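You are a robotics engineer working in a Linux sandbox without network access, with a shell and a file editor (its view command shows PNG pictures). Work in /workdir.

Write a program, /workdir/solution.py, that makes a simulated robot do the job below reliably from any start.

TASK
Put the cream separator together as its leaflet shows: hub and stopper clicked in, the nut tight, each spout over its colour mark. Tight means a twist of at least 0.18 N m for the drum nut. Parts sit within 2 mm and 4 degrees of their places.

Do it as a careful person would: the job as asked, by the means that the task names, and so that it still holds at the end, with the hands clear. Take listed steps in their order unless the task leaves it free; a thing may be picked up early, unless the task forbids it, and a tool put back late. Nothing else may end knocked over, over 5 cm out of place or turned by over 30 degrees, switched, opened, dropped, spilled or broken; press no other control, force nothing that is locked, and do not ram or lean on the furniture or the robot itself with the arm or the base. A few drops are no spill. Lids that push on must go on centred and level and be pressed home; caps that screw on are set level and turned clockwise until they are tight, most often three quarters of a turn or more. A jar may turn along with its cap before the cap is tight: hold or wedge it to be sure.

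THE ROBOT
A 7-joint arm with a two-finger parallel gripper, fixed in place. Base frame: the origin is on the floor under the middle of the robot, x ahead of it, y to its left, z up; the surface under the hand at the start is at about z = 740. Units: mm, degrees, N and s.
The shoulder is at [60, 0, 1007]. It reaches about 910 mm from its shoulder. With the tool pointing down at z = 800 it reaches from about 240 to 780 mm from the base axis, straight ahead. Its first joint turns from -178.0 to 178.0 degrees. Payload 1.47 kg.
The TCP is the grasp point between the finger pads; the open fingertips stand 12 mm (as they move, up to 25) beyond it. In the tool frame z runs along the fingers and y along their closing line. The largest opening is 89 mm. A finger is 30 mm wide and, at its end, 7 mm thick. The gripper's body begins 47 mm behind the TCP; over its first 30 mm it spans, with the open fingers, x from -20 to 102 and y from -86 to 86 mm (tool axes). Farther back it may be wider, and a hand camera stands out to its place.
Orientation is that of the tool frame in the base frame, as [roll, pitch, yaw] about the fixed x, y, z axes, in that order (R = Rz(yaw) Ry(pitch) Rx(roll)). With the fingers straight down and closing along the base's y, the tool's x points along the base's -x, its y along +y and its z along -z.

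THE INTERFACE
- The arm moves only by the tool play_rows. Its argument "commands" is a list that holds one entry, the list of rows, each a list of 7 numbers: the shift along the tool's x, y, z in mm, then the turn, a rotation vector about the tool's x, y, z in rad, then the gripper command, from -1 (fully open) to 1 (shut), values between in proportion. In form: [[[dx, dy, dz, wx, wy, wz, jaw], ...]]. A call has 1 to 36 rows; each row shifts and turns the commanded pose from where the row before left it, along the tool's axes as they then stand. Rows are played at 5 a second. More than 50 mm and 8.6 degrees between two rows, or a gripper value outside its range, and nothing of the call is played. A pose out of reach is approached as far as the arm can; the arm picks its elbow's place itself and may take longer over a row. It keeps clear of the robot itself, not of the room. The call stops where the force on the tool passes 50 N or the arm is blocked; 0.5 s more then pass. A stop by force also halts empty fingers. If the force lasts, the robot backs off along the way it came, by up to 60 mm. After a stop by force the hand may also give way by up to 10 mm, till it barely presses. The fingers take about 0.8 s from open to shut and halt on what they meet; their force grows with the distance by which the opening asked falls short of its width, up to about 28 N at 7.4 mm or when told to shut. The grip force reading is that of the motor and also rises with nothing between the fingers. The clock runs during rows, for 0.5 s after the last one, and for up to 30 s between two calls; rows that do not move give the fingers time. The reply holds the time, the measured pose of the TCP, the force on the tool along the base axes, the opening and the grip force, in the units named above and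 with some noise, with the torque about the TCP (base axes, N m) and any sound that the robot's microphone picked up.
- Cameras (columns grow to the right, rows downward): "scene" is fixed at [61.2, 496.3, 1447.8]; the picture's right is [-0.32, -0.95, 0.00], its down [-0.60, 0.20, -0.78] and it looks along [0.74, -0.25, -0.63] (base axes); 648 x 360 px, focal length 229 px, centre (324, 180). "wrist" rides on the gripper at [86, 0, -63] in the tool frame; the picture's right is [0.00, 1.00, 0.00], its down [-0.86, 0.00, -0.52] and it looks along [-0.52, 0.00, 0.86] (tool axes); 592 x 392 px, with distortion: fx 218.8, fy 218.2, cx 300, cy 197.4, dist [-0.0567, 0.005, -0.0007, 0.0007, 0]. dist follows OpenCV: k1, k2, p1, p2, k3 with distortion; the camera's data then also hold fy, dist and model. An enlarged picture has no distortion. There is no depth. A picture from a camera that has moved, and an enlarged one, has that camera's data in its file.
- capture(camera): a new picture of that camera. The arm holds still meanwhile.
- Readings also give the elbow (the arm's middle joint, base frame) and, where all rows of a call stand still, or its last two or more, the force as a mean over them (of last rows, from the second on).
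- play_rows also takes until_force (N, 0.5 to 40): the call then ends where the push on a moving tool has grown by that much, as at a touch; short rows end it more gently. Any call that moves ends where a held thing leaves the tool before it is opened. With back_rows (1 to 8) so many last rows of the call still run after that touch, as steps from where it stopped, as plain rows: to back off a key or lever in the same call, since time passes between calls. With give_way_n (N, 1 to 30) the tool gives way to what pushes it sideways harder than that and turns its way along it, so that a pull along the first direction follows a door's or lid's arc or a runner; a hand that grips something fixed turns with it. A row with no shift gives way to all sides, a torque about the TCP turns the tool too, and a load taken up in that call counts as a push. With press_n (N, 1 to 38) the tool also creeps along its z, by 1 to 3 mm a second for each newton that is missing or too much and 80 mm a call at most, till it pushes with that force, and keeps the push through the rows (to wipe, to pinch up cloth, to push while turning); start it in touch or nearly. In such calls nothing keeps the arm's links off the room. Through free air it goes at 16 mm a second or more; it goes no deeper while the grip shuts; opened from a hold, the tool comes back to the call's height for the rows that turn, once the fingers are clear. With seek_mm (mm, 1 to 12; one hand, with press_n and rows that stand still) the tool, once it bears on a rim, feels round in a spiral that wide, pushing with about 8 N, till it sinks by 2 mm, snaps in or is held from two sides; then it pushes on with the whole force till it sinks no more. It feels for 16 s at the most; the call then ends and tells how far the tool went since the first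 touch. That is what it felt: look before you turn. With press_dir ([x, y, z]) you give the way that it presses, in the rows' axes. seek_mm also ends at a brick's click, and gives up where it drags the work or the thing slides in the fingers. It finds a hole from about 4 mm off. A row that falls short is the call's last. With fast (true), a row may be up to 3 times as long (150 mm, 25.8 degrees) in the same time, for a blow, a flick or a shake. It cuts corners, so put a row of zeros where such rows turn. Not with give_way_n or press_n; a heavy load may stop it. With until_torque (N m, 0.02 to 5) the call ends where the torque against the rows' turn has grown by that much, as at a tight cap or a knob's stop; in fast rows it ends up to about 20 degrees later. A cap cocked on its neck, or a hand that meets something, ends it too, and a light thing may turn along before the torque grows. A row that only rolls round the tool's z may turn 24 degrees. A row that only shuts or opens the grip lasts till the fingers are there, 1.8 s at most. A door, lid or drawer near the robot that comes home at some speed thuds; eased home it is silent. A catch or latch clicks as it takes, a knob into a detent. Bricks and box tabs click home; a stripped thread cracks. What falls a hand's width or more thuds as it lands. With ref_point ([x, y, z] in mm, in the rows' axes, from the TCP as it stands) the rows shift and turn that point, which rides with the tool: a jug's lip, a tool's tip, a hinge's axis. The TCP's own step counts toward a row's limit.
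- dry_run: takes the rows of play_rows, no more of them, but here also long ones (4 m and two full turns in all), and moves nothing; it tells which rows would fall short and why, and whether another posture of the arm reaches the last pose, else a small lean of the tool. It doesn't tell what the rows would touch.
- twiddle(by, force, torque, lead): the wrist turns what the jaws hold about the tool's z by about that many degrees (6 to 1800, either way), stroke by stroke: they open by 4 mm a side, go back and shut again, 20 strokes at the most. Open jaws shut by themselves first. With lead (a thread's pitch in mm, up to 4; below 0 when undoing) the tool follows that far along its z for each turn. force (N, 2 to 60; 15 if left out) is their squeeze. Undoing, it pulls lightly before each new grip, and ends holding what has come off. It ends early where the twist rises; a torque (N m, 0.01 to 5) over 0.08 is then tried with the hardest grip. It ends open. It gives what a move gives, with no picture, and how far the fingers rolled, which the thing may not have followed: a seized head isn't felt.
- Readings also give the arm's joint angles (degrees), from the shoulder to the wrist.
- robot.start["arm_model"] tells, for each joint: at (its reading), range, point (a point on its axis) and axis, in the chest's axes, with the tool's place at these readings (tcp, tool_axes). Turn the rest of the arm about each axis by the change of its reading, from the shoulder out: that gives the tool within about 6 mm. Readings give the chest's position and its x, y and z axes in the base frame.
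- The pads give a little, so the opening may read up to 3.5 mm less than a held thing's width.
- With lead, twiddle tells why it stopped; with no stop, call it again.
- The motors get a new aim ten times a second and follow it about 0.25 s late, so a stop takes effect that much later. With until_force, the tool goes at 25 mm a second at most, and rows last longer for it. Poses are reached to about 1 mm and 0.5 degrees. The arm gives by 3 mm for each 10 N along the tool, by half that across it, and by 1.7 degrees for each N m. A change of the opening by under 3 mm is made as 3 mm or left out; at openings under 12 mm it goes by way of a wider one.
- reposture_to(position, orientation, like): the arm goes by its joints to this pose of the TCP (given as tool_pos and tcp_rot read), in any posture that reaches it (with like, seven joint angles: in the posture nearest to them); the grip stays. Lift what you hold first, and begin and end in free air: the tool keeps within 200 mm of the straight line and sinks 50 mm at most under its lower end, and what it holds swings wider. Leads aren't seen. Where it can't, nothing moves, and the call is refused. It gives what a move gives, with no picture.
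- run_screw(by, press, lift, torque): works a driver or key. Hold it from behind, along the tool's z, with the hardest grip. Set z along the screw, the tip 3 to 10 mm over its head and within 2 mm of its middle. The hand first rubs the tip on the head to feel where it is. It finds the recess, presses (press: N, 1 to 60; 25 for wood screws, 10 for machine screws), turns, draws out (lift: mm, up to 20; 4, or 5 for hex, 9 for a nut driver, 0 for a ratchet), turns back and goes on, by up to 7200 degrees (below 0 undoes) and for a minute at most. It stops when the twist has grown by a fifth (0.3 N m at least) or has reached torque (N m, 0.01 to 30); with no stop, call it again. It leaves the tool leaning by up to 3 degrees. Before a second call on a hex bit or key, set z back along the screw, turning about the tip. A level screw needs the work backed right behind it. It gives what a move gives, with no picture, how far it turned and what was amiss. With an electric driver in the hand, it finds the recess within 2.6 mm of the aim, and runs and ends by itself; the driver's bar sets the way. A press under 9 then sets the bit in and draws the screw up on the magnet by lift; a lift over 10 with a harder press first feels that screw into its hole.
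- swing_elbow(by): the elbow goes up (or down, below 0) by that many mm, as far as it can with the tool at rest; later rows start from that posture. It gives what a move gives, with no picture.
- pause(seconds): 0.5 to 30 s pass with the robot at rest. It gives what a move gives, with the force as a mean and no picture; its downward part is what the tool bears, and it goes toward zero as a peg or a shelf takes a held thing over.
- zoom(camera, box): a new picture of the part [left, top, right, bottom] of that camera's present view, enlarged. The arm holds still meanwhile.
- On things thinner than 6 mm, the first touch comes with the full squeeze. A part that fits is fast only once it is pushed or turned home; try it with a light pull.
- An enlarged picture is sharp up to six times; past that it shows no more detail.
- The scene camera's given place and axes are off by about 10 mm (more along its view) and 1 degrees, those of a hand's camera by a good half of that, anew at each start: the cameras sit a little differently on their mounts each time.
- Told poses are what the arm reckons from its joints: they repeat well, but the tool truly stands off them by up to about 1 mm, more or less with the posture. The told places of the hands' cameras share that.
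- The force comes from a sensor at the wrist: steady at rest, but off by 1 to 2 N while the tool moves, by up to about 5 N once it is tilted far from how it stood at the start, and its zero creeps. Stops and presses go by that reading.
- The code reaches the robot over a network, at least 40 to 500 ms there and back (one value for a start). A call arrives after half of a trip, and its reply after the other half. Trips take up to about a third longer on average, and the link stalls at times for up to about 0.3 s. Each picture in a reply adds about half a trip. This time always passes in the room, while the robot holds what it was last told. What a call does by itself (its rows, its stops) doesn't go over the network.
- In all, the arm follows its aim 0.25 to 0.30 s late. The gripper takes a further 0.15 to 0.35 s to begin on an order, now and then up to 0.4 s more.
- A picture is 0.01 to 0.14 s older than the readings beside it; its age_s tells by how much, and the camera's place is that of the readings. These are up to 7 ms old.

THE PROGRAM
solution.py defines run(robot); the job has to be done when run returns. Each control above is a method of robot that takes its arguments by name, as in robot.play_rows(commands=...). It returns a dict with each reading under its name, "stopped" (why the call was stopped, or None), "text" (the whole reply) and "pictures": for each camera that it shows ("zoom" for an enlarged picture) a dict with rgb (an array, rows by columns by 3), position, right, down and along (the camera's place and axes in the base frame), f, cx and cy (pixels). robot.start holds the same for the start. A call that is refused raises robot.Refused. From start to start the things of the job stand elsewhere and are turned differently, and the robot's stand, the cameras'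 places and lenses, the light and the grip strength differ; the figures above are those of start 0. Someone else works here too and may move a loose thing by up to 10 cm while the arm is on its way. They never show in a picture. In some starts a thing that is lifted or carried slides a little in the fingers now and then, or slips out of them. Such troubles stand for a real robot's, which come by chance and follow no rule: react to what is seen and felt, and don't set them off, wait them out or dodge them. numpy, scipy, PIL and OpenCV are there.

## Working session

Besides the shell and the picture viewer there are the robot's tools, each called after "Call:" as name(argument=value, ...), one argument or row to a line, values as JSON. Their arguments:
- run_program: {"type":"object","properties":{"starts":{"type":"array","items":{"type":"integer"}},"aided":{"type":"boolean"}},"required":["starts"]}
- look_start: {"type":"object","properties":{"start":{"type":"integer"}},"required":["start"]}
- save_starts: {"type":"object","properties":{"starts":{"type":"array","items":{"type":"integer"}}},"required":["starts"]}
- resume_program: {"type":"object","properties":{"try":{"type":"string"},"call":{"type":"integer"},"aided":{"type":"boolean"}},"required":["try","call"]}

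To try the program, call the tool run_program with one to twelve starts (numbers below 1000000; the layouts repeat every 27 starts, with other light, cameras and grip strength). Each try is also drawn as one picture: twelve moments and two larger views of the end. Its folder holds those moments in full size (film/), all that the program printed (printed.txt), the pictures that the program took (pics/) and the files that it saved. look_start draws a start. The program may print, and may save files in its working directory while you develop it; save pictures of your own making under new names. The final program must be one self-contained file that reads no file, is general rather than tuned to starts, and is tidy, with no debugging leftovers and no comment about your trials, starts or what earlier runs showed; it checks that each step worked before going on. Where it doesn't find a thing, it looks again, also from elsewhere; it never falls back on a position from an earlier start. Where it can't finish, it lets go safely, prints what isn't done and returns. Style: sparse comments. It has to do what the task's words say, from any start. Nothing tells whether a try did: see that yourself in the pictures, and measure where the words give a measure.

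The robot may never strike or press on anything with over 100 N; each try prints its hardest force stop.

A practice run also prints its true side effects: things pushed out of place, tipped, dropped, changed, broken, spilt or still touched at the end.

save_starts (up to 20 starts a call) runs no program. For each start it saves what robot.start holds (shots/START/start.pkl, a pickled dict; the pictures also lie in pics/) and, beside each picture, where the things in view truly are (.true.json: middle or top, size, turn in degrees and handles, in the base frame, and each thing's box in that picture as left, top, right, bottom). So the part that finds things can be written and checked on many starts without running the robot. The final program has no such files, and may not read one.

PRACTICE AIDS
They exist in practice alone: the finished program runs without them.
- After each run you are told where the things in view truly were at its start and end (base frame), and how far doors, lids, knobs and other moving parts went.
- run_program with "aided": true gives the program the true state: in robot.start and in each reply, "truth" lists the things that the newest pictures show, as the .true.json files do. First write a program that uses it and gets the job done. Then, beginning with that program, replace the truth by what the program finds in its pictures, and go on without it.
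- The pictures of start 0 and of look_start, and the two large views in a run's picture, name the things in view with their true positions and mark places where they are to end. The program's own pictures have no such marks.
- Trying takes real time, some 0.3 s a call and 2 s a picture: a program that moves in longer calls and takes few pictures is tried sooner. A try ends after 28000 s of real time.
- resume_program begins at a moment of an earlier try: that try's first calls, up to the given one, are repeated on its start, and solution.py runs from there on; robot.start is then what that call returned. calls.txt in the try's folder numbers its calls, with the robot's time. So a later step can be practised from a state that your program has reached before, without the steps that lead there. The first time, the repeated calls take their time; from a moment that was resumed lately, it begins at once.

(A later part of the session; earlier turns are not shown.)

```bash
cd /workdir && cat src/f_arm.py src/g_grips.py
```

```text
# ---------------------------------------------------------------- the arm

FULLY_OPEN = 88.8


class Kinematics:
    """The arm's joints, for telling beforehand which poses it reaches."""

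    def __init__(self, start):
        model = start['arm_model']
        self.rest, self.limits = np.radians(model['at']), np.radians(model['range'])
        self.points, self.axes = np.array(model['point']) + start['chest position'], unit(model['axis'])
        self.tool = reported_pose(start)
        self.cross = np.cross(np.eye(3)[None], self.axes[:, None])
        self.shoulder = self.points[0]

    def forward(self, q):
        R, t = np.tile(np.eye(3), (len(q), 1, 1)), np.zeros((len(q), 3))
        points, axes = [], []
        for point, axis, K, a in zip(self.points, self.axes, self.cross, (q - self.rest).T[..., None, None]):
            points.append(R @ point + t)
            axes.append(R @ axis)
            R = R @ (np.eye(3) + np.sin(a) * K + (1 - np.cos(a)) * (K @ K))
            t = points[-1] - R @ point
        return R @ self.tool.p + t, R @ self.tool.R, np.stack(points, 1), np.stack(axes, 1)

    def solve(self, p, R, q=None):
        """Joint angles for the poses, elbow up, and how ill each suits the arm (inf: out of reach)."""
        p, R = np.reshape(p, (-1, 3)), np.reshape(R, (-1, 3, 3))
        fresh = q is None
        if fresh:
            q = np.tile(np.radians([0., 10, 0, 100, 0, 80, 0]), (len(p), 1))
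            q[:, 0] = np.radians(bearing(p - 240 * R[:, :, 2] - self.shoulder))
            q[:, 6] = q[:, 0] - np.arctan2(R[:, 1, 0] + R[:, 0, 1], R[:, 0, 0] - R[:, 1, 1])
        q, free = np.array(q, float).reshape(-1, 7), [0, 1, 3, 4, 5, 6]
        for _ in range(24):
            now, axes_now, points, axes = self.forward(q)
            error = np.c_[p - now, 250 * rotvec(R @ axes_now.transpose(0, 2, 1))]
            J = np.concatenate([np.cross(axes, now[:, None] - points), 250 * axes], 2)[:, free]
            step = np.linalg.solve(J @ J.transpose(0, 2, 1) + 100 * np.eye(6), J @ error[..., None])[..., 0]
            q[:, free] += step * np.minimum(1, .4 / (np.abs(step).max(1, keepdims=True) + 1e-9))
            q[:, :6] = np.clip(q[:, :6], *self.limits[:6].T)
        if fresh:
            q[:, 6] = np.radians(wrap(np.degrees(q[:, 6])))
        a = np.degrees(q)
        strain = sum(np.maximum(x, 0) ** 2 for x in (
            (np.abs(a[:, 6]) - 135) / 22, (a[:, 3] - 128) / 14, (35 - a[:, 3]) / 15, (np.abs(a[:, 4]) - 70) / 30,
            (22 - a[:, 5]) / 12, (a[:, 5] - 125) / 20, (190 - norm((points[:, 4] - self.shoulder)[:, :2])) / 50))
        return q, np.where((norm(error) < 1) & (np.abs(a[:, 6]) < 168), strain, np.inf)

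    def reach(self, poses):
        return self.solve([pose.p for pose in poses], [pose.R for pose in poses])

    def links(self, q):
        return self.forward(q[None])[2][0]


class Arm:
    def __init__(self, robot):
        self.robot = robot
        self.kinematics = Kinematics(robot.start)
        self.jaw, self.offset, self.clicks, self.popped = -1., Pose(), 0, False
        self.note(robot.start)

    def note(self, reply):
        pose, self.opening = reported_pose(reply), reply['grip_width']
        self.aim = self.pose = Pose(pose.p + self.offset.p, self.offset.R @ pose.R)
        self.joints = np.radians(reply['joint angles'])
        self.force = np.array(reply.get('mean force', reply['wrist_force']), float)
        self.twist = reply['wrist_torque'][2]
        self.stopped = reply['stopped']
        heard = ' '.join(line for line in reply['text'].splitlines() if line.startswith('heard'))
        clicked = 'snap' in heard or 'click' in heard
        self.clicks, self.popped = self.clicks + clicked, 'pop' in heard or (self.popped and not clicked)

    def rows(self, poses, step, degrees=8.):
        rows, here = [], self.aim
        for pose in poses:
            twist = rotvec(here.R.T @ pose.R)
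            count = int(max(norm(pose.p - here.p) / step, np.degrees(norm(twist)) / degrees)) + 1
            for i in range(count):
                shift = (pose.p - here.p) @ here.R @ spin(twist * i / count) / count
                rows.append([*shift, *twist / count, self.jaw])
            here = pose
        return rows

    def play(self, rows, **options):
        """Plays the rows; tells whether they ran to their end."""
        for i in range(0, len(rows), 36):
            part, aim = np.array(rows[i:i + 36], float), self.aim
            self.note(self.robot.play_rows(commands=[part.tolist()], **options))
            if self.stopped:
                break
            for row in part:
                aim = aim * Pose(row[:3], spin(row[3:6]))
            # Rows go on from the commanded pose, which the measured one only scatters about.
            off, twist = self.pose.p - aim.p, rotvec(self.pose.R @ aim.R.T)
            if norm(off) < 2.2 and np.degrees(norm(twist)) < 1:
                share = .3 * (np.abs(part[:, :3]).sum() > 2)
                self.aim = Pose(aim.p + share * off, spin(share * twist) @ aim.R)
        return not self.stopped

    def move(self, *poses, step=20.):
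        return self.play(self.rows(poses, step))

    def shift(self, d):
        return self.move(self.aim.shifted(d), step=10.)

    def trim(self, pose):
        """The joints scatter a little at each move: steps on until they happen to stand very near the pose."""
        for _ in range(12):
            off = pose.p - self.pose.p
            if norm(off[:2]) < .35 and abs(off[2]) < .8:
                break
            self.play([[*(.5 * off @ self.pose.R), 0, 0, 0, self.jaw]])

    def ease_off(self, direction, slowly, then):
        """Moves along a direction, one stretch slowly and then a further one."""
        first, second = (self.aim.shifted(direction * d) for d in (slowly, then))
        self.play(self.rows([first], slowly / 4) + self.rows([second], 10.))

    def feel(self, *poses, force=3., step=2.):
        """Moves slowly until the tool meets something; tells whether it did."""
        return not self.play(self.rows(poses, step, 2.), until_force=force)

    def rest(self, rows=1, **options):
        self.play([[0, 0, 0, 0, 0, 0, self.jaw]] * rows, **options)

    def grip(self, opening):
        self.jaw = float(np.clip(1 - 2 * opening / FULLY_OPEN, -1, 1))
        for _ in range(3):
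            self.rest()
            if not self.stopped:
                break

    def jump(self, pose, joints):
        angles = Rotation.from_matrix(pose.R).as_euler('xyz', degrees=True)
        try:
            self.note(self.robot.reposture_to(
                position=pose.p.tolist(), orientation=angles.tolist(), like=np.degrees(joints).tolist()))
        except self.robot.Refused:
            return False
        return not self.stopped


# ---------------------------------------------------------------- ways to take a part

class Grip(NamedTuple):
    radius: float     # of the point between the pads
    height: float     # of that point over the part's base
    reaches: tuple    # how far the finger ends may go beyond that point
    width: float
    slack: float      # how much wider the fingers come in
    lean: float       # the most that the hand may lean about the closing line
    cost: float = 0.

    @property
    def opening(self):
        return self.width + self.slack

    @property
    def parting(self):
        """The opening at which the part is let go."""
        return 0. if self.slack < 0 else 14. if self.shallow and self.radius else self.width + 8

    def fits(self, opening):
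        """Whether fingers that stand so far apart can be holding the part by this grip."""
        return abs(opening - self.width + .5) < (3.5 if self.width > 6 else 2.6)

    @property
    def shallow(self):
        """So low a rim that the fingers have to go right down to the surface."""
        return self.reaches[-1] <= 3


RIM = Grip(0, 2, (6, 4, 2), 50, 8, 12)
RAISED_RIM = Grip(0, 1.4, (10, 8), 50, 10, 0, 2)
BORE = Grip(0, 0, (3.3,), 14, -14, 32)
ENDS = Grip(0, 35, (6, 4.5), 70.5, 10, 0, 12)
GRIPS = {
    HUB: [Grip(0, 52, (14, 9, 6), 18, 16, 80), Grip(0, 68, (9,), 16, 16, 80, 1), Grip(0, 42, (9, 6), 18, 16, 80, 4)],
    GASKET: [Grip(26.7, 3, (3,), 8.8, 7.2, 0)],
    DISC: [RIM, RAISED_RIM, Grip(0, 2, (4, 2), 50, 8, 40, 8)],
    NECKED: [RIM, RAISED_RIM, Grip(0, 22, (3.5,), 24.6, 10, 20, 2)],
    HOOD: [Grip(0, 22, (15, 10), 62, 12, 40), Grip(0, 51, (5.5,), 35, 10, 20, 2)],
    NUT: [Grip(0, 9, (7, 5), 34, 10, 36)],
    SKIM: [Grip(55.2, 36, (20, 16, 12), 4.6, 16, 30)],
    CREAM: [Grip(55.2, 36, (20, 14), 4.6, 16, 30)],
    CHAMBER: [Grip(55.2, 26, (14,), 4.6, 16, 48)],
    FLOAT: [Grip(0, 12, (5,), 48, 10, 36)],
    BOWL: [Grip(0, 21, (9,), 21.6, 14, 16), Grip(77.8, 60, (11,), 4.5, 16, 36, 3)],
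    STOPPER: [Grip(0, 60, (9, 6.5, 4.5), 22, 12, 72), Grip(0, 32, (6, 4), 10.4, 14, 0, 5), ENDS],
}


# An overturned part may first be set down at these tilts; a disc is rolled upright from there.
HALFWAY = {DISC: (30, 55, 68, 76), NECKED: (30, 55, 66, 76), HOOD: (90,), NUT: (90,), FLOAT: (90,)}


class Grasp(NamedTuple):
    grip: Grip
    tool: Pose        # in the part's frame
    reach: float
    cost: float


def grasps(thing):
    """All the ways to take the thing as it lies."""
    up = thing.pose.R[2]
    upright, lying = up[2] > .6, abs(up[2]) <= .6
    if not lying:
        up = UP * np.sign(up[2])
    found = []
    for grip in GRIPS[thing.shape]:
        turns, flips = range(0, 360 if grip.radius else 180, 15), (0, 180)
        if grip is ENDS:
            turns, leans, flips = bearing(up) + np.arange(216, 325, 6), (80, 90, 100) * int(lying), (90, 270)
        elif upright:
            leans = [lean for lean in range(-80, 81, 4) if abs(lean) <= grip.lean
                     and (abs(lean) < 10 or lean % 8 == 0 or abs(lean) > grip.lean - 4)]
        elif lying:
            turns = [bearing(up) + 90 + roll for roll in (0, -12, 12, -24, 24, -36, 36)]
            leans = [side * lean for lean in range(30, 151, 6) for side in (-1, 1)]
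        else:
            leans = [side * lean for lean in range(112, 141, 4) for side in (-1, 1)]
        for yaw, lean, flip, reach in product(turns, leans, flips, grip.reaches if upright or not grip.shallow else ()):
            R = tool_down(yaw - 90, lean) @ turn(UP, flip)
            slope = np.arctan2(-R[:, 0] @ up, -R[:, 2] @ up)
            if abs(slope) > np.radians(62 if lying else 69):
                continue
            overturn = (thing.shape in HALFWAY and not upright) * abs((-lean if flip else lean) - 12)
            if overturn > 130:
                continue
            sine, cosine = max(abs(np.sin(slope)), 1e-6), np.cos(slope)
            side = np.clip(15 - reach * (1 - .6 * cosine) / sine, 0, 10)
            if grip.shallow:
                side = np.clip(15 - (reach - 1.7) / sine, 0, 13.5)
            depth = (reach - (15 - side) * sine) / cosine
            pad = np.array([np.sign(slope) * side, 0, finger_tip(grip.width) - depth])
            cost = grip.cost + (np.degrees(slope) / (.45 * grip.lean + 6 if upright else 40)) ** 2
            cost += overturn / 10 + 1.5 * grip.reaches.index(reach) + (abs(R[:, 1] @ up) / .3) ** 2
            cost += (reach < 3) * np.clip(1.5 * abs(lean) - 6, 0, 9)
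            found.append(Grasp(grip, Pose(heading(yaw) * grip.radius + UP * grip.height - R @ pad, R), reach, cost))
    return found


def cheapest(costs, extra):
    """The index with the least sum of cost and extra(index), working out few extras; None if all are infinite."""
    best, least = None, np.inf
    for i in np.argsort(costs):
        if costs[i] >= least:
            break
        total = costs[i] + extra(i)
        if total < least:
            best, least = i, total
    return best, least


def crowding(gap, least, ample):
    return np.inf if gap < least else 8 * max(1 - (gap - least) / (ample - least), 0) ** 2
```

```bash
cd /workdir && cat src/h_worker.py
```

```text
# ---------------------------------------------------------------- moving about and looking

class Mishap(Exception):
    """Something is not as it was taken to be; the step can be tried again."""


class Stuck(Exception):
    """The job can't go on."""


def slant(toward, degrees):
    """A direction that points down, tipped toward a bearing."""
    return heading(toward) * np.sin(np.radians(degrees)) - UP * np.cos(np.radians(degrees))


def around(centre, reach, height=0.):
    return centre + np.vstack([heading(np.arange(0, 360, 30.)) * reach + UP * z for z in (0, height)])


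class Worker:
    def __init__(self, robot):
        self.robot, self.arm, self.camera = robot, Arm(robot), Camera(robot.start)
        self.kinematics = self.arm.kinematics
        self.scene = Scene(self.kinematics.shoulder)
        self.held, self.grip, self.shots, self.last_seen = None, None, [], {}

    def azimuth(self, point):
        return bearing(point - self.scene.shoulder)

    def effort(self, poses, *others):
        """Joint angles for the poses and what it costs to get there, and to the poses beside them."""
        q, cost = self.kinematics.reach(poses)
        cost = cost + np.abs(q - self.arm.joints) @ [.5, .2, 0, .2, .3, .3, .35]
        for beside in others:
            cost += .5 * self.kinematics.solve([b.p for b in beside], [b.R for b in beside], q)[1]
        return q, cost

    def choose(self, poses, costs=0., least=20., ample=45., opening=None):
        room = Room(self.scene)
        q, effort = self.effort(poses)
        best, _ = cheapest(costs + effort, lambda i: crowding(min(room.gaps(
            poses[i], opening or self.arm.opening, self.held, self.kinematics.links(q[i]))), least, ample))
        if best is None:
            raise Mishap('there is no room for the hand')
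        return poses[best]

    def open_to(self, opening):
        """Sets the empty fingers' opening, rising first to where they meet nothing."""
        arm, room = self.arm, Room(self.scene)
        widths = np.linspace(arm.opening, opening, 5)[1:]
        rise = next((z for z in range(0, 120, 15) if all(room.gaps(arm.pose.shifted(UP * z), w)[0] > 1 for w in widths)), 0)
        if rise:
            arm.shift(UP * rise)
        arm.grip(opening)

    def check_hold(self):
        """If the load is gone, opens the fingers, as they may have closed on something else."""
        arm = self.arm
        if self.held and 'left the tool' in (arm.stopped or ''):
            arm.rest(4)
        if self.held and arm.opening < .45 * self.grip.width:
            shape, self.held = self.held.shape, None
            arm.grip(self.grip.parting)
            back = (self.last_seen[shape] - arm.pose.p) * [1, 1, 0]
            self.last_seen[shape] = arm.pose.p + unit(back) * min(norm(back), 80)
            raise Mishap(f'the {shape.name} slipped out of the fingers')

    def route(self, goal):
        """A way to the goal on which the joints turn evenly, raised where it passes over things."""
        arm, room = self.arm, Room(self.scene)
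        end = self.kinematics.reach([goal])[0][0]
        count = int(max(norm(goal.p - arm.pose.p) / 25, np.abs(end - arm.joints)[4:].max() / .13,
                        abs(wrap(self.azimuth(goal.p) - self.azimuth(arm.pose.p))) / 3)) + 2
        t = np.linspace(0, 1, count)[:, None]
        q = arm.joints + t * (end - arm.joints)
        p, R, links, _ = self.kinematics.forward(q)
        sag = np.linspace(arm.pose.p[2], goal.p[2], count) - p[:, 2]
        p += ((1 - t) * (arm.pose.p - p[0]) + t * (goal.p - p[-1])) * [1, 1, 0] + UP * sag[:, None]
        R[0], R[-1] = arm.pose.R, goal.R

        def gap(i, lift=0):
            return min(room.gaps(Pose(p[i] + UP * lift, R[i]), arm.opening, self.held, links[i] + UP * (sag[i] + lift)))

        way = np.r_[0, np.cumsum(norm(np.diff(p, axis=0)) + 100 * norm(np.diff(R[..., 0], axis=0)))]
        need = np.minimum(np.minimum(gap(0) + .3 * way, gap(-1) + .3 * (way[-1] - way)), 26) - 1
        lifts = np.array([next((lift for lift in range(0, 330, 15) if gap(i, lift) >= need[i]), 0) for i in range(count)])
        last = gap(-1)
        z = np.pad(np.where(lifts > 0, p[:, 2] + lifts, 0), 1)
        z = np.maximum(p[:, 2], np.max([z[:-2], z[1:-1], z[2:]], 0))
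        p[:, 2] = np.minimum(np.maximum.accumulate(z), np.maximum.accumulate(z[::-1])[::-1])
        for _ in range(5):
            far = ~np.isfinite(self.kinematics.solve(p, R, q)[1]) & (norm((p - self.scene.shoulder)[:, :2]) > 550)
            if not far.any():
                break
            p[far] -= 10 * heading(self.azimuth(p[far]))
        return [Pose(*pose) for pose in zip(p, R)] + [goal], end, last

    def travel(self, goal):
        arm = self.arm
        for attempt in range(4):
            path, joints, gap = self.route(goal)
            path.reverse()
            slow = 1
            while gap < 35 and slow < len(path) and norm(path[slow].p - goal.p) < 35 - gap:
                slow += 1
            if gap >= 35:
                arm.move(*path[::-1], step=36.)
            elif arm.move(*path[:slow - 1:-1], step=36.):
                arm.feel(*path[slow - 1::-1], force=8., step=5.)
            self.check_hold()
            off = max(norm(arm.pose.p - goal.p), 2 * angle(arm.pose.R.T, goal.R.T).max())
            if off < 3:
                return
            if arm.stopped and 'force' in arm.stopped:
                arm.shift(UP * 30)
                raise Mishap('the hand met something on its way')
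            if attempt and arm.shift(UP * 80):
                arm.jump(goal.shifted(UP * 80), joints)
        raise Mishap('the arm does not get there')

    def photo(self, points=None):
        height, width = self.camera.picture['rgb'].shape[:2]
        box = [0, 0, width, height] if points is None else self.camera.box(self.arm.pose, points)
        view = View(self.robot.zoom(camera='wrist', box=box)['pictures']['zoom'], self.camera, self.arm.opening)
        self.shots.append((self.arm.pose, view.told))
        return view

    def in_sight(self, tool, points):
        """The share of the points that the camera would see from that pose of the tool."""
        eye, load = tool * self.camera.mount, tool * self.held.pose
        x, y, z = eye.local(points).T
        hidden = boxes_block(hand_boxes(self.arm.opening)[:13], tool.local(points), self.camera.mount.p)
        hidden |= self.held.shape.blocks(load.local(points), load.local(eye.p))
        return np.mean((np.abs(x) < 1.1 * z) & (np.abs(y) < .8 * z) & ~hidden)

    def look(self, points, along, distance=270., aim=(0, -.2), yaw=None):
        """Brings the camera to see the points along about that direction, and takes a picture."""
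        target, poses, costs = (points.min(0) + points.max(0)) / 2, [], []
        while self.held and aim[1] > -.65 and not self.in_sight(Pose(), self.camera.mount([[0, 300 * aim[1] + 60, 300]])):
            aim = 0, aim[1] - .15
        for turned, pitch, more in product(range(0, 360, 15), range(-30, 70, 10), (0, 50, 110)):
            R = tool_down(turned, pitch)
            eye = Pose(R=R) * self.camera.mount
            ray = eye.R @ unit([*aim, 1])
            poses.append(Pose(target - (distance + more) * ray - eye.p, R))
            costs.append((angle(ray, along) / 8) ** 2 + more / 20 + (0 if yaw is None else (wrap(turned - yaw) / 20) ** 2))
            for shape, pose in self.scene.tower[::4]:
                if norm((pose.p - target)[:2]) > 90:
                    line = np.linspace(target, target - distance * ray, 12)
                    costs[-1] += 3 * np.any((norm((line - pose.p)[:, :2]) < 90) & (line[:, 2] < pose.p[2] + shape.height))
        if not self.held and self.arm.jaw > -1:
            self.open_to(FULLY_OPEN)
        self.travel(self.choose(poses, np.array(costs), 35., 60.))
        return self.photo(points)

    def scan(self, spots, sides=(-70, 70), reach=125.):
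        views = []
        for side in sides:
            views += [self.look(around(spot, reach, 30), slant(self.azimuth(spot) + side, 20)) for spot in spots]
            spots = spots[::-1]
        return views

    def sweep(self, azimuths, height):
        """Wide pictures of the table, looking out from the robot."""
        views = []
        for azimuth in sorted(azimuths, key=lambda azimuth: abs(azimuth - self.azimuth(self.arm.pose.p))):
            pose = Pose(at_height(self.scene.shoulder, height) + 450 * heading(azimuth), tool_down(azimuth, 36))
            if self.arm.jump(pose, self.kinematics.reach([pose])[0][0]):
                views.append(self.photo())
        return views

    def get_bearings(self):
        """Finds the boards and the housing, and on the housing the camera's true place."""
        scene, views = self.scene, []
        grid, overview = level_grid(at_height(scene.shoulder, MAT), 800), SceneView(self.robot.start, self.camera)
        green = grid[colour_share('green', [overview], grid, 9) > .5]
        middle = self.azimuth(np.vstack([green, self.arm.pose.p]).mean(0))
        for spread, height in (24, 1030), (12, 1075), (32, 1060):
            views += self.sweep([middle - spread, middle, middle + spread], height)
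            views += self.sweep([self.azimuth(board.p) for board in find_boards(views, scene.shoulder)], height + 20)
            boards = find_boards(views, scene.shoulder)
            if boards:
                found = [thing for view in views for thing in find_housing(view, (boards[0].p + boards[1].p) / 2, 400)]
                if found:
                    break
        else:
            raise Stuck('the boards and the housing were not found')
        scene.lay_out(boards, views)
        self.align_camera(max(found, key=lambda thing: thing.score * thing.views[0].scale(thing.middle)).pose.p)
        self.arm.offset = self.camera.register(self.shots)
        self.arm.rest()
        scene.lay_out(find_boards(views, scene.shoulder) or boards, views)

    def align_camera(self, spot):
        stations = [(-130, 15, 230, (.45, -.3)), (-80, 25, 200, (-.5, -.25)), (-30, 20, 300, (.7, -.45)),
                    (10, -10, 190, (0, -.1)), (50, 25, 290, (-.7, -.4)), (95, 5, 210, (0, -.45)), (140, 20, 240, (.3, -.1))]
        sightings = []
        for _ in range(6):
            for yaw, tip, distance, aim in stations:
                yaw += self.azimuth(spot)
                view = self.look(around(at_height(spot, TABLE), 100, 100), slant(yaw + 180, tip), distance, aim, yaw)
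                for thing in find_housing(view, spot, 130):
                    sightings.append((view, view.pose.local(thing.pose((0, 0, 90)))))
                    spot = thing.pose.p
            stations.reverse()
            if len(sightings) >= 6:
                spot, errors = calibrate(self.camera, sightings[-9:])
                far = [view for (view, _), error in zip(sightings[-9:], errors) if error < 1.5]
                if len(far) > .8 * len(errors):
                    if self.align_closely(spot, far):
                        return
                    sightings = []
        raise Stuck('the housing could not be measured')

    def align_closely(self, spot, far):
        """Adds views from as near as the work is done; tells whether the housing stood still for them."""
        near = []
        for yaw in (-135, -45, 45, 135)[::1 if self.arm.joints[6] > 0 else -1]:
            self.travel(Pose(spot + UP * 130, tool_down(self.azimuth(spot) + yaw)))
            near.append(self.photo(around(spot + UP * 90, 62)))
        self.scene.base = Pose(refine_camera(self.camera, far + near, spot))
        return all(judge(HOUSING, self.scene.base, [view], (), 1., (.2, .2, .2, .1)).score > .25 for view in near)

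    def survey(self, shapes, sides=(-70, 70), lost=()):
        """Looks over the whole table for the shapes; takes what it finds as the loose things."""
        scene = self.scene
        left, right = scene.boards
        spots = [left((x, y, 0)) for x, y in ((-105, -100), (-105, 115), (105, -100), (105, 115))]
        spots += [(left((0, 150, 0)) + right((0, 150, 0))) / 2]
        spots += [right((x, y, 0)) for x, y in ((-95, 110), (-95, -95), (105, 110), (105, -95))]
        views = self.scan(spots, sides)
        scene.boards = find_boards(views, scene.shoulder) or scene.boards
        self.place_tower(views_of(scene.tower[0], views), 8.)
        scene.loose, scene.unknown_top = [], None
        self.take_in(shapes, views, level_grid(at_height((left.p + right.p) / 2, TABLE + 6), 620), lost)
        scene.place_boards(views)
        return views

    def search(self, shapes, spot, sides):
        """Looks around a spot for the shapes, and adds what it finds to the loose things."""
        spot = at_height(spot, TABLE + 6)
        self.take_in(shapes, self.scan([spot], sides, 140.), level_grid(spot, 200), shapes)

    def take_in(self, shapes, views, grid, lost):
        """Adds what the views show of the shapes to the loose things; doubtful finds get a second look."""
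        scene, ghosts = self.scene, []
        for _ in range(3):
            found, shapes = detect(shapes, views, grid, scene.others() + ghosts, lost, scene.on_table(grid)), []
            scene.loose += found
            for thing in found:
                sunk = Room(scene).clearance(thing.cloud, box_distance) < -3
                if (sunk or thing.shape in lost or thing.score < .5 or len(thing.views) < 2) and not self.look_again(thing):
                    scene.loose.remove(thing)
                    ghosts.append(thing)
                    shapes.append(thing.shape)

    def look_again(self, thing):
        """Measures a thing from a further side, as one picture tells its distance badly; tells whether it is there."""
        (shape, pose), others = thing, self.scene.others(thing)
        ray = unit(thing.middle - thing.views[0].pose.p)
        view = self.look(around(thing.middle, shape.extent + 25), slant(bearing(ray) + 120, 15), 210.)
        thing.views = views = [view] + thing.views[:2]
        nearest = best_of([judge(shape, pose.shifted(d * ray), views, others) for d in range(-18, 19, 6)])
        thing.pose = settle(nearest, views, others, tries=10).pose
        twice = any(other.shape is shape and thing.overlaps(other) for other in others)
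        return not twice and judge(shape, thing.pose, [view], others, 2., (1, 1, 1, 2)).score > .33

    def search_tower(self, shape, height):
        """Looks for a part that hangs on the tower or lies in it; it can't be lower on the axis than its seat."""
        scene, things = self.scene, []
        points = around(scene.base.p + UP * 70, 50 + shape.radius, scene.top - 70 + shape.height)
        views = [self.look(points, slant(self.azimuth(scene.base.p) + side, 25), 230.) for side in (125, -125)]
        self.place_tower(views)
        for level in np.arange(scene.top, scene.ring[1].p[2] + scene.ring[0].height - 40, -20):
            grid = level_grid(scene.base.p + UP * level, 48)
            for guess in guesses(shape, views, grid, {0, 25, 50, *shape.rests, *shape.falls}, 3):
                things.append(settle(guess, views, scene.others(), ()))
        return [thing for thing in things if thing.score > .48 and not scene.under_seat(thing, height + 6 * (shape is DISC))]

    def place_tower(self, views, reach=3., others=()):
        """Brings the tower's place up to date; tells whether it showed there."""
        scene = self.scene
        starts = [scene.base] + [scene.base.shifted(heading(a) * reach) for a in range(0, 360, 90) if reach > 3]
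        slack = (10, 10, .02, .01, .01) if reach > 3 else (.6, .6, .03, .01, .01)
        pose, share = max((fit(scene.showing, start, views, 3., slack, [*scene.loose, *others]) for start in starts),
                          key=lambda result: result[1])
        if share > .25:
            scene.base = Pose(at_height(pose.p, scene.base.p[2]))
        return share > .25

    def gauge(self, turned=180):
        """Measures the tower's parts across two lines of sight, as that is where a picture is most exact."""
        scene = self.scene
        for _ in range(3):
            toward = self.azimuth(scene.base.p) + turned
            sides = sorted((toward - 45, toward + 45), key=lambda side: heading(side) @ self.arm.pose.p)
            views = [self.look(around(scene.base.p, 85, scene.top), slant(side, 38), 200 + scene.top / 2) for side in sides]
            if self.place_tower(views) and self.place_parts(views) and self.place_parts(views):
                return views
            self.find_tower()
        raise Stuck('the housing could not be measured')

    def as_shown(self, view):
        """The tower's place in one picture, which is off by a little and differently in each posture of the arm."""
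        scene = self.scene
        across = unit(np.cross(UP, view.pose.p - scene.base.p))
        fits = [fit(scene.showing, scene.base.shifted(d * across), [view], 2.5, (2, 2, .02, .01, .01), scene.loose)
                for d in (0, -2.5, 2.5)]
        return Pose(max(fits, key=lambda result: result[1])[0].p)

    def place_parts(self, views):
        scene, things, moves = self.scene, self.scene.others(), []
        across = np.array([unit(np.cross(UP, view.pose.p - scene.base.p)) for view in views])
        shifts = [self.as_shown(view).p - scene.base.p for view in views]
        for thing in things[len(scene.loose):]:
            others = [other for other in things if other is not thing]
            fits = [judge(thing.shape, thing.pose.shifted(shift), [view], others, 2.5, (2, 2, .02, .01))
                    for view, shift in zip(views, shifts)]
            seen = np.sum([found.pose.p - thing.pose.p for found in fits] * across, 1)
            sure = min(found.score for found in fits) > .17
            moves.append(np.linalg.solve(across.T @ across + .02 * np.eye(3), seen @ across) if sure else None)
        if moves[0] is None:
            return False
        scene.base = scene.base.shifted(moves[0])
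        for (shape, place), move in zip(scene.showing, moves):
            if shape in ROAMING and move is not None:
                place.p += move - moves[0]
        return True

    def find_tower(self):
        """Looks for the housing afresh, with all that is on it."""
        scene = self.scene
        spot, top = scene.base.p, scene.top
        for side in (180, 90, -90, 0):
            view = self.look(around(spot, 170, top), slant(self.azimuth(spot) + side, 15), 330.)
            shape, place = max(scene.showing, key=lambda part: (part[0].radius > 50, part[1].p[2]))
            for guess in guesses(shape, [view], level_grid(spot + place.p + UP * 4, 150), (0,), 3):
                scene.base = Pose(at_height(guess.middle, spot[2]), scene.base.R)
                if self.place_tower([view], 8.):
                    return
            scene.base = Pose(spot, scene.base.R)
        raise Stuck('the housing is no longer to be found')
```

```bash
cd /workdir && sed -n 1,400p src/i_job.py
```

```text
# ---------------------------------------------------------------- the job

STEPS = [(HUB, 84), (GASKET, 92), *((DISC, 94 + 5 * i) for i in range(5)), (NECKED, 119), (HOOD, 96), (NUT, 150),
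         (SKIM, 90), (CREAM, 126), (CHAMBER, 162), (FLOAT, 171), (BOWL, 188), (STOPPER, 198.5)]
# How far above its seat a part may be let go, and the push with which it is set down.
RELEASE = {HUB: (11, 7), GASKET: (2.5, 3), DISC: (None, 3), NECKED: (None, 3), HOOD: (2.5, 6), NUT: (11.5, 4),
           FLOAT: (5, 3), STOPPER: (8, 5)}
PRESSED = HUB, NUT, STOPPER
STEM_LEDGE, STEM_TOP, TWIST, NUT_OPENING, CHUTE_WIDTH = 132, 164, .27, 44., 19.8


def stance(shape, tool):
    """How a part stands to its seat when let go: the gasket tilts, to keep the fingers off the hub's stem."""
    if shape is not GASKET:
        return Pose()
    out = unit(tool.p * [1, 1, 0])
    return Pose().turned(turn(np.cross(UP, out), 28), out * shape.radius).shifted(-.5 * out)


class Job(Worker):
    def __init__(self, robot):
        super().__init__(robot)
        self.steps, self.marks, self.shunned = list(STEPS), {}, []
        self.as_taken, self.placed = None, False

    # ------------------------------------------------------------ planning

    def find_mark(self, wanted):
        """Finds the bearing of a spout's mark, from as near its front as may be; anew if the housing was moved."""
        scene, turns = self.scene, [0, 180, 90, -90, 30, 210, 120, -60]
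        past_chute = 22 * any(shape.has_chute for shape, _ in scene.built)
        for squint in range(24, 64, 5):
            if wanted in self.marks and norm(self.marks[wanted][0] - scene.base.p) < 6:
                return
            views, past_chute = self.gauge(turns.pop(0)), -past_chute
            bases = [self.as_shown(view) for view in views]
            for shape, side in (SKIM, 225), (CREAM, 135):
                found = mark_bearing(shape.colour, views, bases, scene.loose + scene.tower[1:])
                if found is not None:
                    turns.insert(0, found + side + past_chute - self.azimuth(scene.base.p))
                    if min(abs(wrap(found - bearing(view.pose.p - scene.base.p))) for view in views) < squint:
                        self.marks[shape] = scene.base.p, found
        raise Stuck(f'the mark for the {wanted.name} was not found')

    def seat(self, shape, height):
        """Where a part belongs: in the ring beneath it, and as near the housing's axis as that allows."""
        ring = self.scene.ring[1].p
        p = self.scene.base.p + at_height(ring * (.6 if shape.radius > 50 else 1), height)
        return Pose(p, turn(UP, self.marks[shape][1]) if shape.has_chute else np.eye(3))

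    def seats(self, shape, height):
        if shape.has_chute:
            self.find_mark(shape)
        return [self.seat(shape, height) * Pose(R=turn(UP, yaw)) for yaw in range(0, 360, 360 if shape.has_chute else 20)]

    def best_seat(self, shape, grip, tool, seats, room, costs=0.):
        """The tool's pose for setting down a part held that way, and its cost."""
        poses = [seat * stance(shape, tool) * tool for seat in seats]
        q, effort = self.effort(poses, [pose.shifted(UP * 90) for pose in poses])
        if shape:
            slope = angle(poses[0](self.camera.mount.p) - seats[0].p, UP)
            effort += crowding(85 - slope, 0, 30)
        lift = UP * {DISC: 6, NECKED: 6, NUT: 8, FLOAT: 1, GASKET: 3}.get(shape, 0)

        def extra(i):
            links, back = self.kinematics.links(q[i]), -55 * poses[i].axis
            gap, floor = np.min([room.gaps(poses[i].shifted(d), grip.parting, links=links + d) for d in (lift, back)], 0)
            return crowding(gap, -2, 4) + crowding(floor, -9, -2)

        best, cost = cheapest(effort + costs, extra)
        return None if best is None else poses[best], cost

    def plan(self, thing, seats=()):
        """The best way to take the thing, such that it can also be set on one of the seats."""
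        nested = any(other.shape is DISC and norm(other.pose.p - thing.pose.p) < 8 for other in self.scene.others(thing))
        ways = [way for way in grasps(thing) if not nested or way.reach <= 4]
        room, cloud, known = Room(self.scene, thing), thing.cloud, {}
        sunk = room.clearance(cloud, box_distance)
        sunk = max(sunk, -2) * (sunk < 2.5)
        tools = [thing.pose * way.tool for way in ways]
        q, costs = self.effort(tools, [t.shifted(UP * 50) for t in tools], [t.shifted(-55 * t.axis) for t in tools])
        for pose in self.shunned:
            costs += [6 * (norm(t.p - pose.p) < 15 and abs(t.R[:, 1] @ pose.R[:, 1]) > .95) for t in tools]

        def extra(i):
            grip, shut = ways[i].grip, tools[i]
            tool = shut.shifted(shut.axis * (finger_tip(grip.width) - finger_tip(grip.opening)))
            floor = min(room.floor(tool.shifted(-d * tool.axis), grip.opening) for d in (0, 5, 10, 16))
            cost = crowding(min(floor, room.floor(shut, grip.width)) - sunk, *((-1.6, -.3) if grip.shallow else (-.5, 3)))
            if cost < np.inf:
                gap, floor = room.gaps(tool, grip.opening, links=self.kinematics.links(q[i]))
                cost += crowding(min(gap, floor + 9, room.gaps(shut, grip.width)[0] + 2), 0, 7)
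            if cost < np.inf:
                cost += crowding(Room.nearest(cloud, tool, hand_boxes(grip.opening)), 1, 3)
                cost += crowding(Room.nearest(cloud, shut, hand_boxes(grip.width)), -2.5, -2)
                cost += crowding(min(min(room.gaps(tool.shifted(-d * tool.axis), grip.opening)) for d in (25, 55)), 0, 7)
            if seats and cost < np.inf:
                local = ways[i].tool
                key = i if thing.shape.has_chute else (grip, *np.round([*local.R[2], local.p[2], norm(local.p)], 2))
                if key not in known:
                    known[key] = self.best_seat(thing.shape, grip, local, seats, room)[1]
                cost += known[key]
            return cost

        best, cost = cheapest(costs + [way.cost for way in ways], extra)
        return (None if best is None else ways[best]), cost

    # ------------------------------------------------------------ taking

    def locate(self, shape):
        """The loose thing of that shape that is best taken next, searching for it if need be."""
        scene = self.scene
        wanted = [step[0] for step in self.steps]
        for attempt in range(6):
            missing = list((Counter(wanted) - Counter(thing.shape for thing in scene.loose)).elements())
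            if shape not in missing or (attempt > 3 and missing.count(shape) < wanted.count(shape)):
                return max((thing for thing in scene.loose if thing.shape is shape),
                           key=lambda thing: thing.middle[2] - .02 * norm(thing.middle - scene.base.p))
            spot = self.last_seen.get(shape)
            if attempt < 2 and spot is not None:
                self.search(missing, spot, (0, 180) if attempt else (-70, 70))
            elif attempt == 2 and spot is not None:
                scene.loose += sorted(self.search_tower(*self.steps[0]), key=lambda thing: thing.score)[-1:]
            elif 3 <= attempt < 5:
                self.survey(wanted, (-70, 70) if attempt == 3 else (0, 180), missing)
        raise Stuck(f'the {shape.name} was not found')

    def forget(self, thing):
        self.scene.loose.remove(thing)
        self.last_seen[thing.shape] = thing.middle

    def confirm(self, thing):
        """Looks at the thing from where the hand is; tells how far it was from where it was thought."""
        view, others = self.photo(np.vstack([thing.cloud, around(thing.middle, thing.shape.extent + 15)])), self.scene.others(thing)
        levels = () if thing.middle[2] > TABLE + 80 else (TABLE, MAT, MAT + 8)
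        now = settle(thing, [view], others, levels, 16)

        def distance(to):
            return max(norm(to.middle - thing.middle), min(angle(to.pose.axis, thing.pose.axis) / 2, 6 / (to.score + .01)))

        moved = distance(now)
        if now.score < .33 or moved > 12:
            self.forget(thing)
            raise Mishap(f'the {thing.shape.name} is not where it was')
        if now.pose.tilt > 1 and thing.views and moved < 6:
            both = settle(now, [view] + thing.views[:2], others, levels, 6)
            if judge(now.shape, both.pose, [view], others, 1., (.3, .3, .3, .5)).score > .88 * now.score:
                now = both
        now.pose = Room(self.scene, thing).grounded(now, unit(view.pose.p - now.middle))
        if now.shape.has_chute:
            aim_chute(now, [view] + thing.views[:2] * int(moved < 3), others)
        thing.views, moved = [view] + thing.views * int(moved < 6), distance(now)
        thing.pose = now.pose
        return moved

    def pick(self, thing, seats=(), choosy=False):
        """Takes the thing and lifts it; False if there is no way to, or, when choosy, only a poor one."""
        arm = self.arm
        for _ in range(4):
            way, cost = self.plan(thing, seats)
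            if way is None or (choosy and cost > 18 and self.plan(thing)[1] < cost - 12):
                return False
            if abs(arm.opening - way.grip.opening) > 3:
                self.open_to(way.grip.opening)
            self.travel(thing.pose * way.tool * Pose(-55 * UP))
            if self.confirm(thing) < 2:
                break
        self.close_on(thing, way)
        self.forget(thing)
        held = arm.pose.inverse() * thing.pose
        self.hold(thing.shape, held.shifted(-Y_AXIS * (held * way.tool).p[1]), way.grip)
        arm.ease_off(UP, 12, 30)
        self.check_hold()
        if arm.popped or not way.grip.fits(arm.opening):
            arm.feel(arm.pose.shifted(-UP * 42))
            self.let_go()
            raise Mishap(f'the {thing.shape.name} did not come away cleanly')
        return True

    def hold(self, shape, pose, grip):
        self.held, self.as_taken, self.grip = Thing(shape, pose), pose, grip

    def close_on(self, thing, way):
        grip, tool = way.grip, thing.pose * way.tool
        arm, axis = self.arm, tool.axis
        growth = finger_tip(grip.width) - finger_tip(grip.opening)
        touched = arm.feel(tool.shifted(-7 * axis), force=4., step=4.)
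        if not touched:
            arm.move(tool.shifted(-7 * axis))
            touched = arm.feel(tool.shifted(axis * (growth + 1.5) * grip.shallow), step=1.2)
        short = (tool.p - arm.pose.p) @ axis + growth
        if not touched or short < 2 + way.reach - .7 * grip.reaches[-1]:
            if touched and not grip.shallow:
                arm.shift(-axis * growth)
            arm.grip(0)
            if grip.fits(arm.opening):
                return
            arm.grip(grip.opening)
        arm.shift(-55 * axis)
        self.shunned.append(tool)
        self.forget(thing)
        raise Mishap(f'the fingers did not get round the {thing.shape.name}')

    def lift_out(self, disc):
        """Takes a hemmed-in disc by spreading the fingers' lowest corners in its bore; False if there is no way to."""
        arm, corner = self.arm, Pose((15, 0, -finger_tip(0)))
        if disc.shape not in (DISC, NECKED) or disc.pose.tilt > 40 or disc.middle[2] > TABLE + 80:
            return False

        def in_bore(R):
            return Pose(disc.pose((0, 0, disc.shape.height - BORE.reaches[0])), R) * corner

        self.open_to(BORE.opening)
        ways = [swing(UP, disc.pose.axis) @ tool_down(yaw, BORE.lean) for yaw in range(0, 360, 15)]
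        R = self.choose([in_bore(R).shifted(UP * 12) for R in ways], 0., 4., 12.).R
        self.travel(in_bore(R) * Pose(-55 * UP))
        self.confirm(disc)
        over = in_bore(R).shifted(disc.pose.axis * 12)
        arm.feel(over, force=4., step=4.)
        arm.trim(over)
        arm.feel(in_bore(R), step=1.5)
        arm.grip(BORE.width)
        self.forget(disc)
        self.hold(disc.shape, arm.pose.inverse() * disc.pose, BORE)
        arm.ease_off(UP, 12, 40)
        if not self.sight_held(self.photo((arm.pose * self.held.pose)(disc.shape.cloud))):
            self.let_go()
            raise Mishap(f'the {disc.shape.name} did not come along')
        return True

    def in_the_way(self, thing):
        """Loose things near the thing, the nearest first, each with whether it lies on it."""
        rows, own = [], thing.cloud[::2]
        for other in self.scene.loose:
            if other is not thing and norm(other.middle - thing.middle) < other.shape.extent + thing.shape.extent + 30:
                d = other.cloud[::2, None] - own
                over = (norm(d[..., :2]) < 2.5) & (d[..., 2] > 0)
                rows.append((norm(d).min(), other, over.sum() > 2 * np.sum((norm(d[..., :2]) < 2.5) & (d[..., 2] < 0)) + 1))
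        return [(other, on) for gap, other, on in sorted(rows, key=lambda row: row[0]) if gap < 30]

    def set_aside(self, thing, seats=()):
        """Moves the thing to where there is room, turned so that it can be taken to the seats."""
        if not (self.pick(thing) or self.lift_out(thing)):
            return False
        self.lay_down(seats)
        return True

    def lay_down(self, seats=()):
        scene, shape = self.scene, self.held.shape
        self.sight_held(self.photo((self.arm.pose * self.held.pose)(shape.cloud)))
        own, room = self.held.pose, Room(scene)
        back = unit(own.axis * own.axis[2] - UP + 1e-6 * X_AXIS)
        places, costs = [], []
        rests = shape.rests + HALFWAY.get(shape, ()) * int(own.axis[2] > -.6)
        for rest, yaw in product(np.radians(rests), range(0, 360, 30)):
            R = turn(UP, yaw) @ swing(own.axis * np.cos(rest) + back * np.sin(rest), UP) @ own.R
            for place, free in scene.free_places(shape, R) if (R @ own.R.T)[2, 2] < -.2 else ():
                places.append(place)
                costs.append(norm(place.p - self.arm.pose.p) / 150 + 8 * (1 - free / 45) ** 2
                             + ((norm((place.p - scene.shoulder)[:2]) - 520) / 90) ** 2
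                             + (rest > 0) * (min(rest, 1.35) ** 7 * (shape in HALFWAY) + 3 + (wrap(bearing(-place.axis) - self.azimuth(place.p)) / 90) ** 2))
        order = np.argsort(costs)[:1500]
        tool, places, costs = own.inverse(), [places[i] for i in order], np.array(costs)[order]
        choices = []
        while places and len(choices) < 12 and not (choices and choices[-1][0] < 12):
            goal = self.best_seat(None, self.grip, tool, places, room, costs)[0]
            if goal is None:
                break
            laid = Thing(shape, goal * own)
            on_rim = shape in (DISC, NECKED) and laid.pose.tilt > 20
            choices.append((self.plan(laid, seats)[1] if seats and not on_rim else 0, goal, laid, on_rim))
            costs += [9 * (norm(place.p - laid.pose.p) < 70 and angle(place.axis, laid.pose.axis) < 20) for place in places]
        if not choices:
            raise Stuck(f'there is no room to lay down the {shape.name}')
        _, goal, laid, on_rim = min(choices, key=lambda choice: choice[0])
        self.travel(goal.shifted(UP * 20))
        self.arm.feel(goal.shifted(-UP * 3), force=2.5)
        self.check_hold()
        if not on_rim:
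            scene.loose.append(laid)
        elif laid.pose.tilt > 60:
            self.roll_down(laid.pose)
        self.let_go()

    def roll_down(self, pose):
        """Lets a disc that stands on its rim turn between the fingers till it can only fall upright."""
        tilts = np.radians(np.linspace(pose.tilt, 45, 6))[:, None]
        arc = DISC.radius * (np.sin(tilts) * UP - np.cos(tilts) * heading(bearing(pose.axis)))
        self.arm.feel(*(self.arm.pose.shifted(p - arc[0] - 1.5 * UP) for p in arc), force=28., step=1.5)

    def let_go(self):
        arm, shape = self.arm, self.held.shape
        self.last_seen[shape], self.held = (arm.pose * self.held.pose)(shape.middle), None
        arm.grip(self.grip.parting)
        arm.ease_off(UP if shape is GASKET else -arm.pose.axis, 20, 35)

    # ------------------------------------------------------------ putting on

    def sight_held(self, view):
        """Brings the held part's place in the fingers up to date; tells whether it showed there."""
        tool, (shape, pose) = view.tool, self.held
        pose, pads, others = tool * pose, tool((0, 0, finger_tip(self.grip.width) - 5)), self.scene.others()
        slack = (6, 3 if self.grip.radius else .4, 6, 8)
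        best = polish(shape, pose, [view], others, slack, tool.R)
        if best.score < .58 and self.grip is not BORE:
            down = unit(tool.axis - UP)
            slid = [start.turned(turn(tool.R[:, 1], a), pads).shifted(d * down)
                    for start, slides in ((pose, (0, 6)), (tool * self.as_taken, range(0, 26, 5)))
                    for a in range(-30, 31, 10) for d in slides]
            slid = best_of([judge(shape, start, [view], others, 3., slack, tool.R) for start in slid])
            slid = polish(shape, slid.pose, [view], others, slack, tool.R, 10)
            best = slid if slid.score > 1.1 * best.score else best
        if best.score > .25:
            if shape.has_chute:
                aim_chute(best, [view], others, 6.)
            self.held.pose = tool.inverse() * best.pose
        return best.score > .25

    def goal(self, height):
        """The tool's pose that sets the held part on its seat, turning it no more than needed."""
        shape, pose = self.held
        seat, tilt = self.seat(shape, height), stance(shape, pose.inverse())
        now = self.arm.pose * pose * tilt.inverse()
        return Pose(seat.p, seat.R if shape.has_chute else swing(now.axis, UP) @ now.R) * tilt * pose.inverse()

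    def sight(self, height):
        """Sees the held part and the tower in one picture."""
        shape, pose = self.held
        if not self.grip.fits(self.arm.opening):
            self.lay_down()
            raise Mishap(f'the {shape.name} slid in the fingers')
        view = self.photo(np.vstack([(self.arm.pose * pose)(shape.cloud), around(self.scene.base.p + UP * max(height, 96), 62)]))
        self.sight_held(view)
        return self.place_tower([view], others=[(shape, self.arm.pose * self.held.pose)])

    def viewpoint(self, over):
        """A pose near the one over the tower from which the hand and its load do not hide the tower's rim."""
        shape, place = self.scene.ring
        rim = around(self.scene.base(place((0, 0, shape.height))), shape.girth[-2])
        back = unit(over.R @ self.camera.mount.R[:, 1] * [1, 1, 0])
        poses = [over.shifted(back * d) for d in range(0, 151, 25)]
        costs = [12 * (1 - self.in_sight(pose, rim)) ** 2 + norm(pose.p - over.p) / 40 for pose in poses]
        return poses[np.argmin(costs + .3 * np.minimum(self.kinematics.reach(poses)[1], 99))]

    def carry_over(self, height):
        """Brings the held part over the tower; returns how far above its seat it then is."""
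        scene, shape = self.scene, self.held.shape
        above = 26 if shape in (FLOAT, STOPPER) else max(scene.top - height + 12, 22)
        checked = False
        for _ in range(4):
            before = self.held.pose
            goal, _ = self.best_seat(shape, self.grip, before.inverse(), self.seats(shape, height), Room(scene))
            if goal is None:
                break
            self.travel(self.viewpoint(goal.shifted(UP * (above + 25))))
            if not self.sight(height) and not checked:
                self.gauge()
                checked = True
            elif angle(before.axis, self.held.pose.axis) < 6:
                return above
        self.lay_down()
        raise Mishap(f'the {shape.name} lay badly in the fingers')

    def line_up(self, height, above):
        """Looks and corrects until the held part is straight over its seat."""
        arm = self.arm
        for looks in range(5):
            goal = self.goal(height).shifted(UP * above)
            off = max(norm(goal.p - arm.pose.p), angle(goal.R.T, arm.pose.R.T).max())
            if looks and off < 2.5:
                break
            if arm.feel(goal, force=5., step=5.):
                arm.shift(UP * 10)
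            self.check_hold()
            self.sight(height)

    def put_on(self, height):
        shape = self.held.shape
        above = self.carry_over(height)
        for spread in (1.1, 2, 3):
            self.line_up(height, above)
            if shape.radius > 50:
                self.line_up(height, 15)
            if self.lower(height, spread * (1.8 if shape in (HUB, STOPPER) else 1)):
                return self.let_go()
            self.arm.shift(UP * 10)
        self.arm.shift(UP * above)
        self.lay_down()
        raise Mishap(f'the {shape.name} did not go on')

    def lower(self, height, spread):
        """Lowers the held part till it is near enough its seat; where it catches, tries beside."""
        arm, shape, goal = self.arm, self.held.shape, self.goal(height)
        enough, push = RELEASE.get(shape, (2.5, 3.5))
        if enough is None:
            enough, goal = STEM_LEDGE - height - 5, goal.shifted(UP * 5)
        bearings = (90, 270, 0, 180) if spread < 2 else (90, 270, 30, 210, 150, 330)
        for beside in (np.zeros(3), *(spread * heading(bearing(goal.R[:, 1]) + np.array(bearings)))):
```

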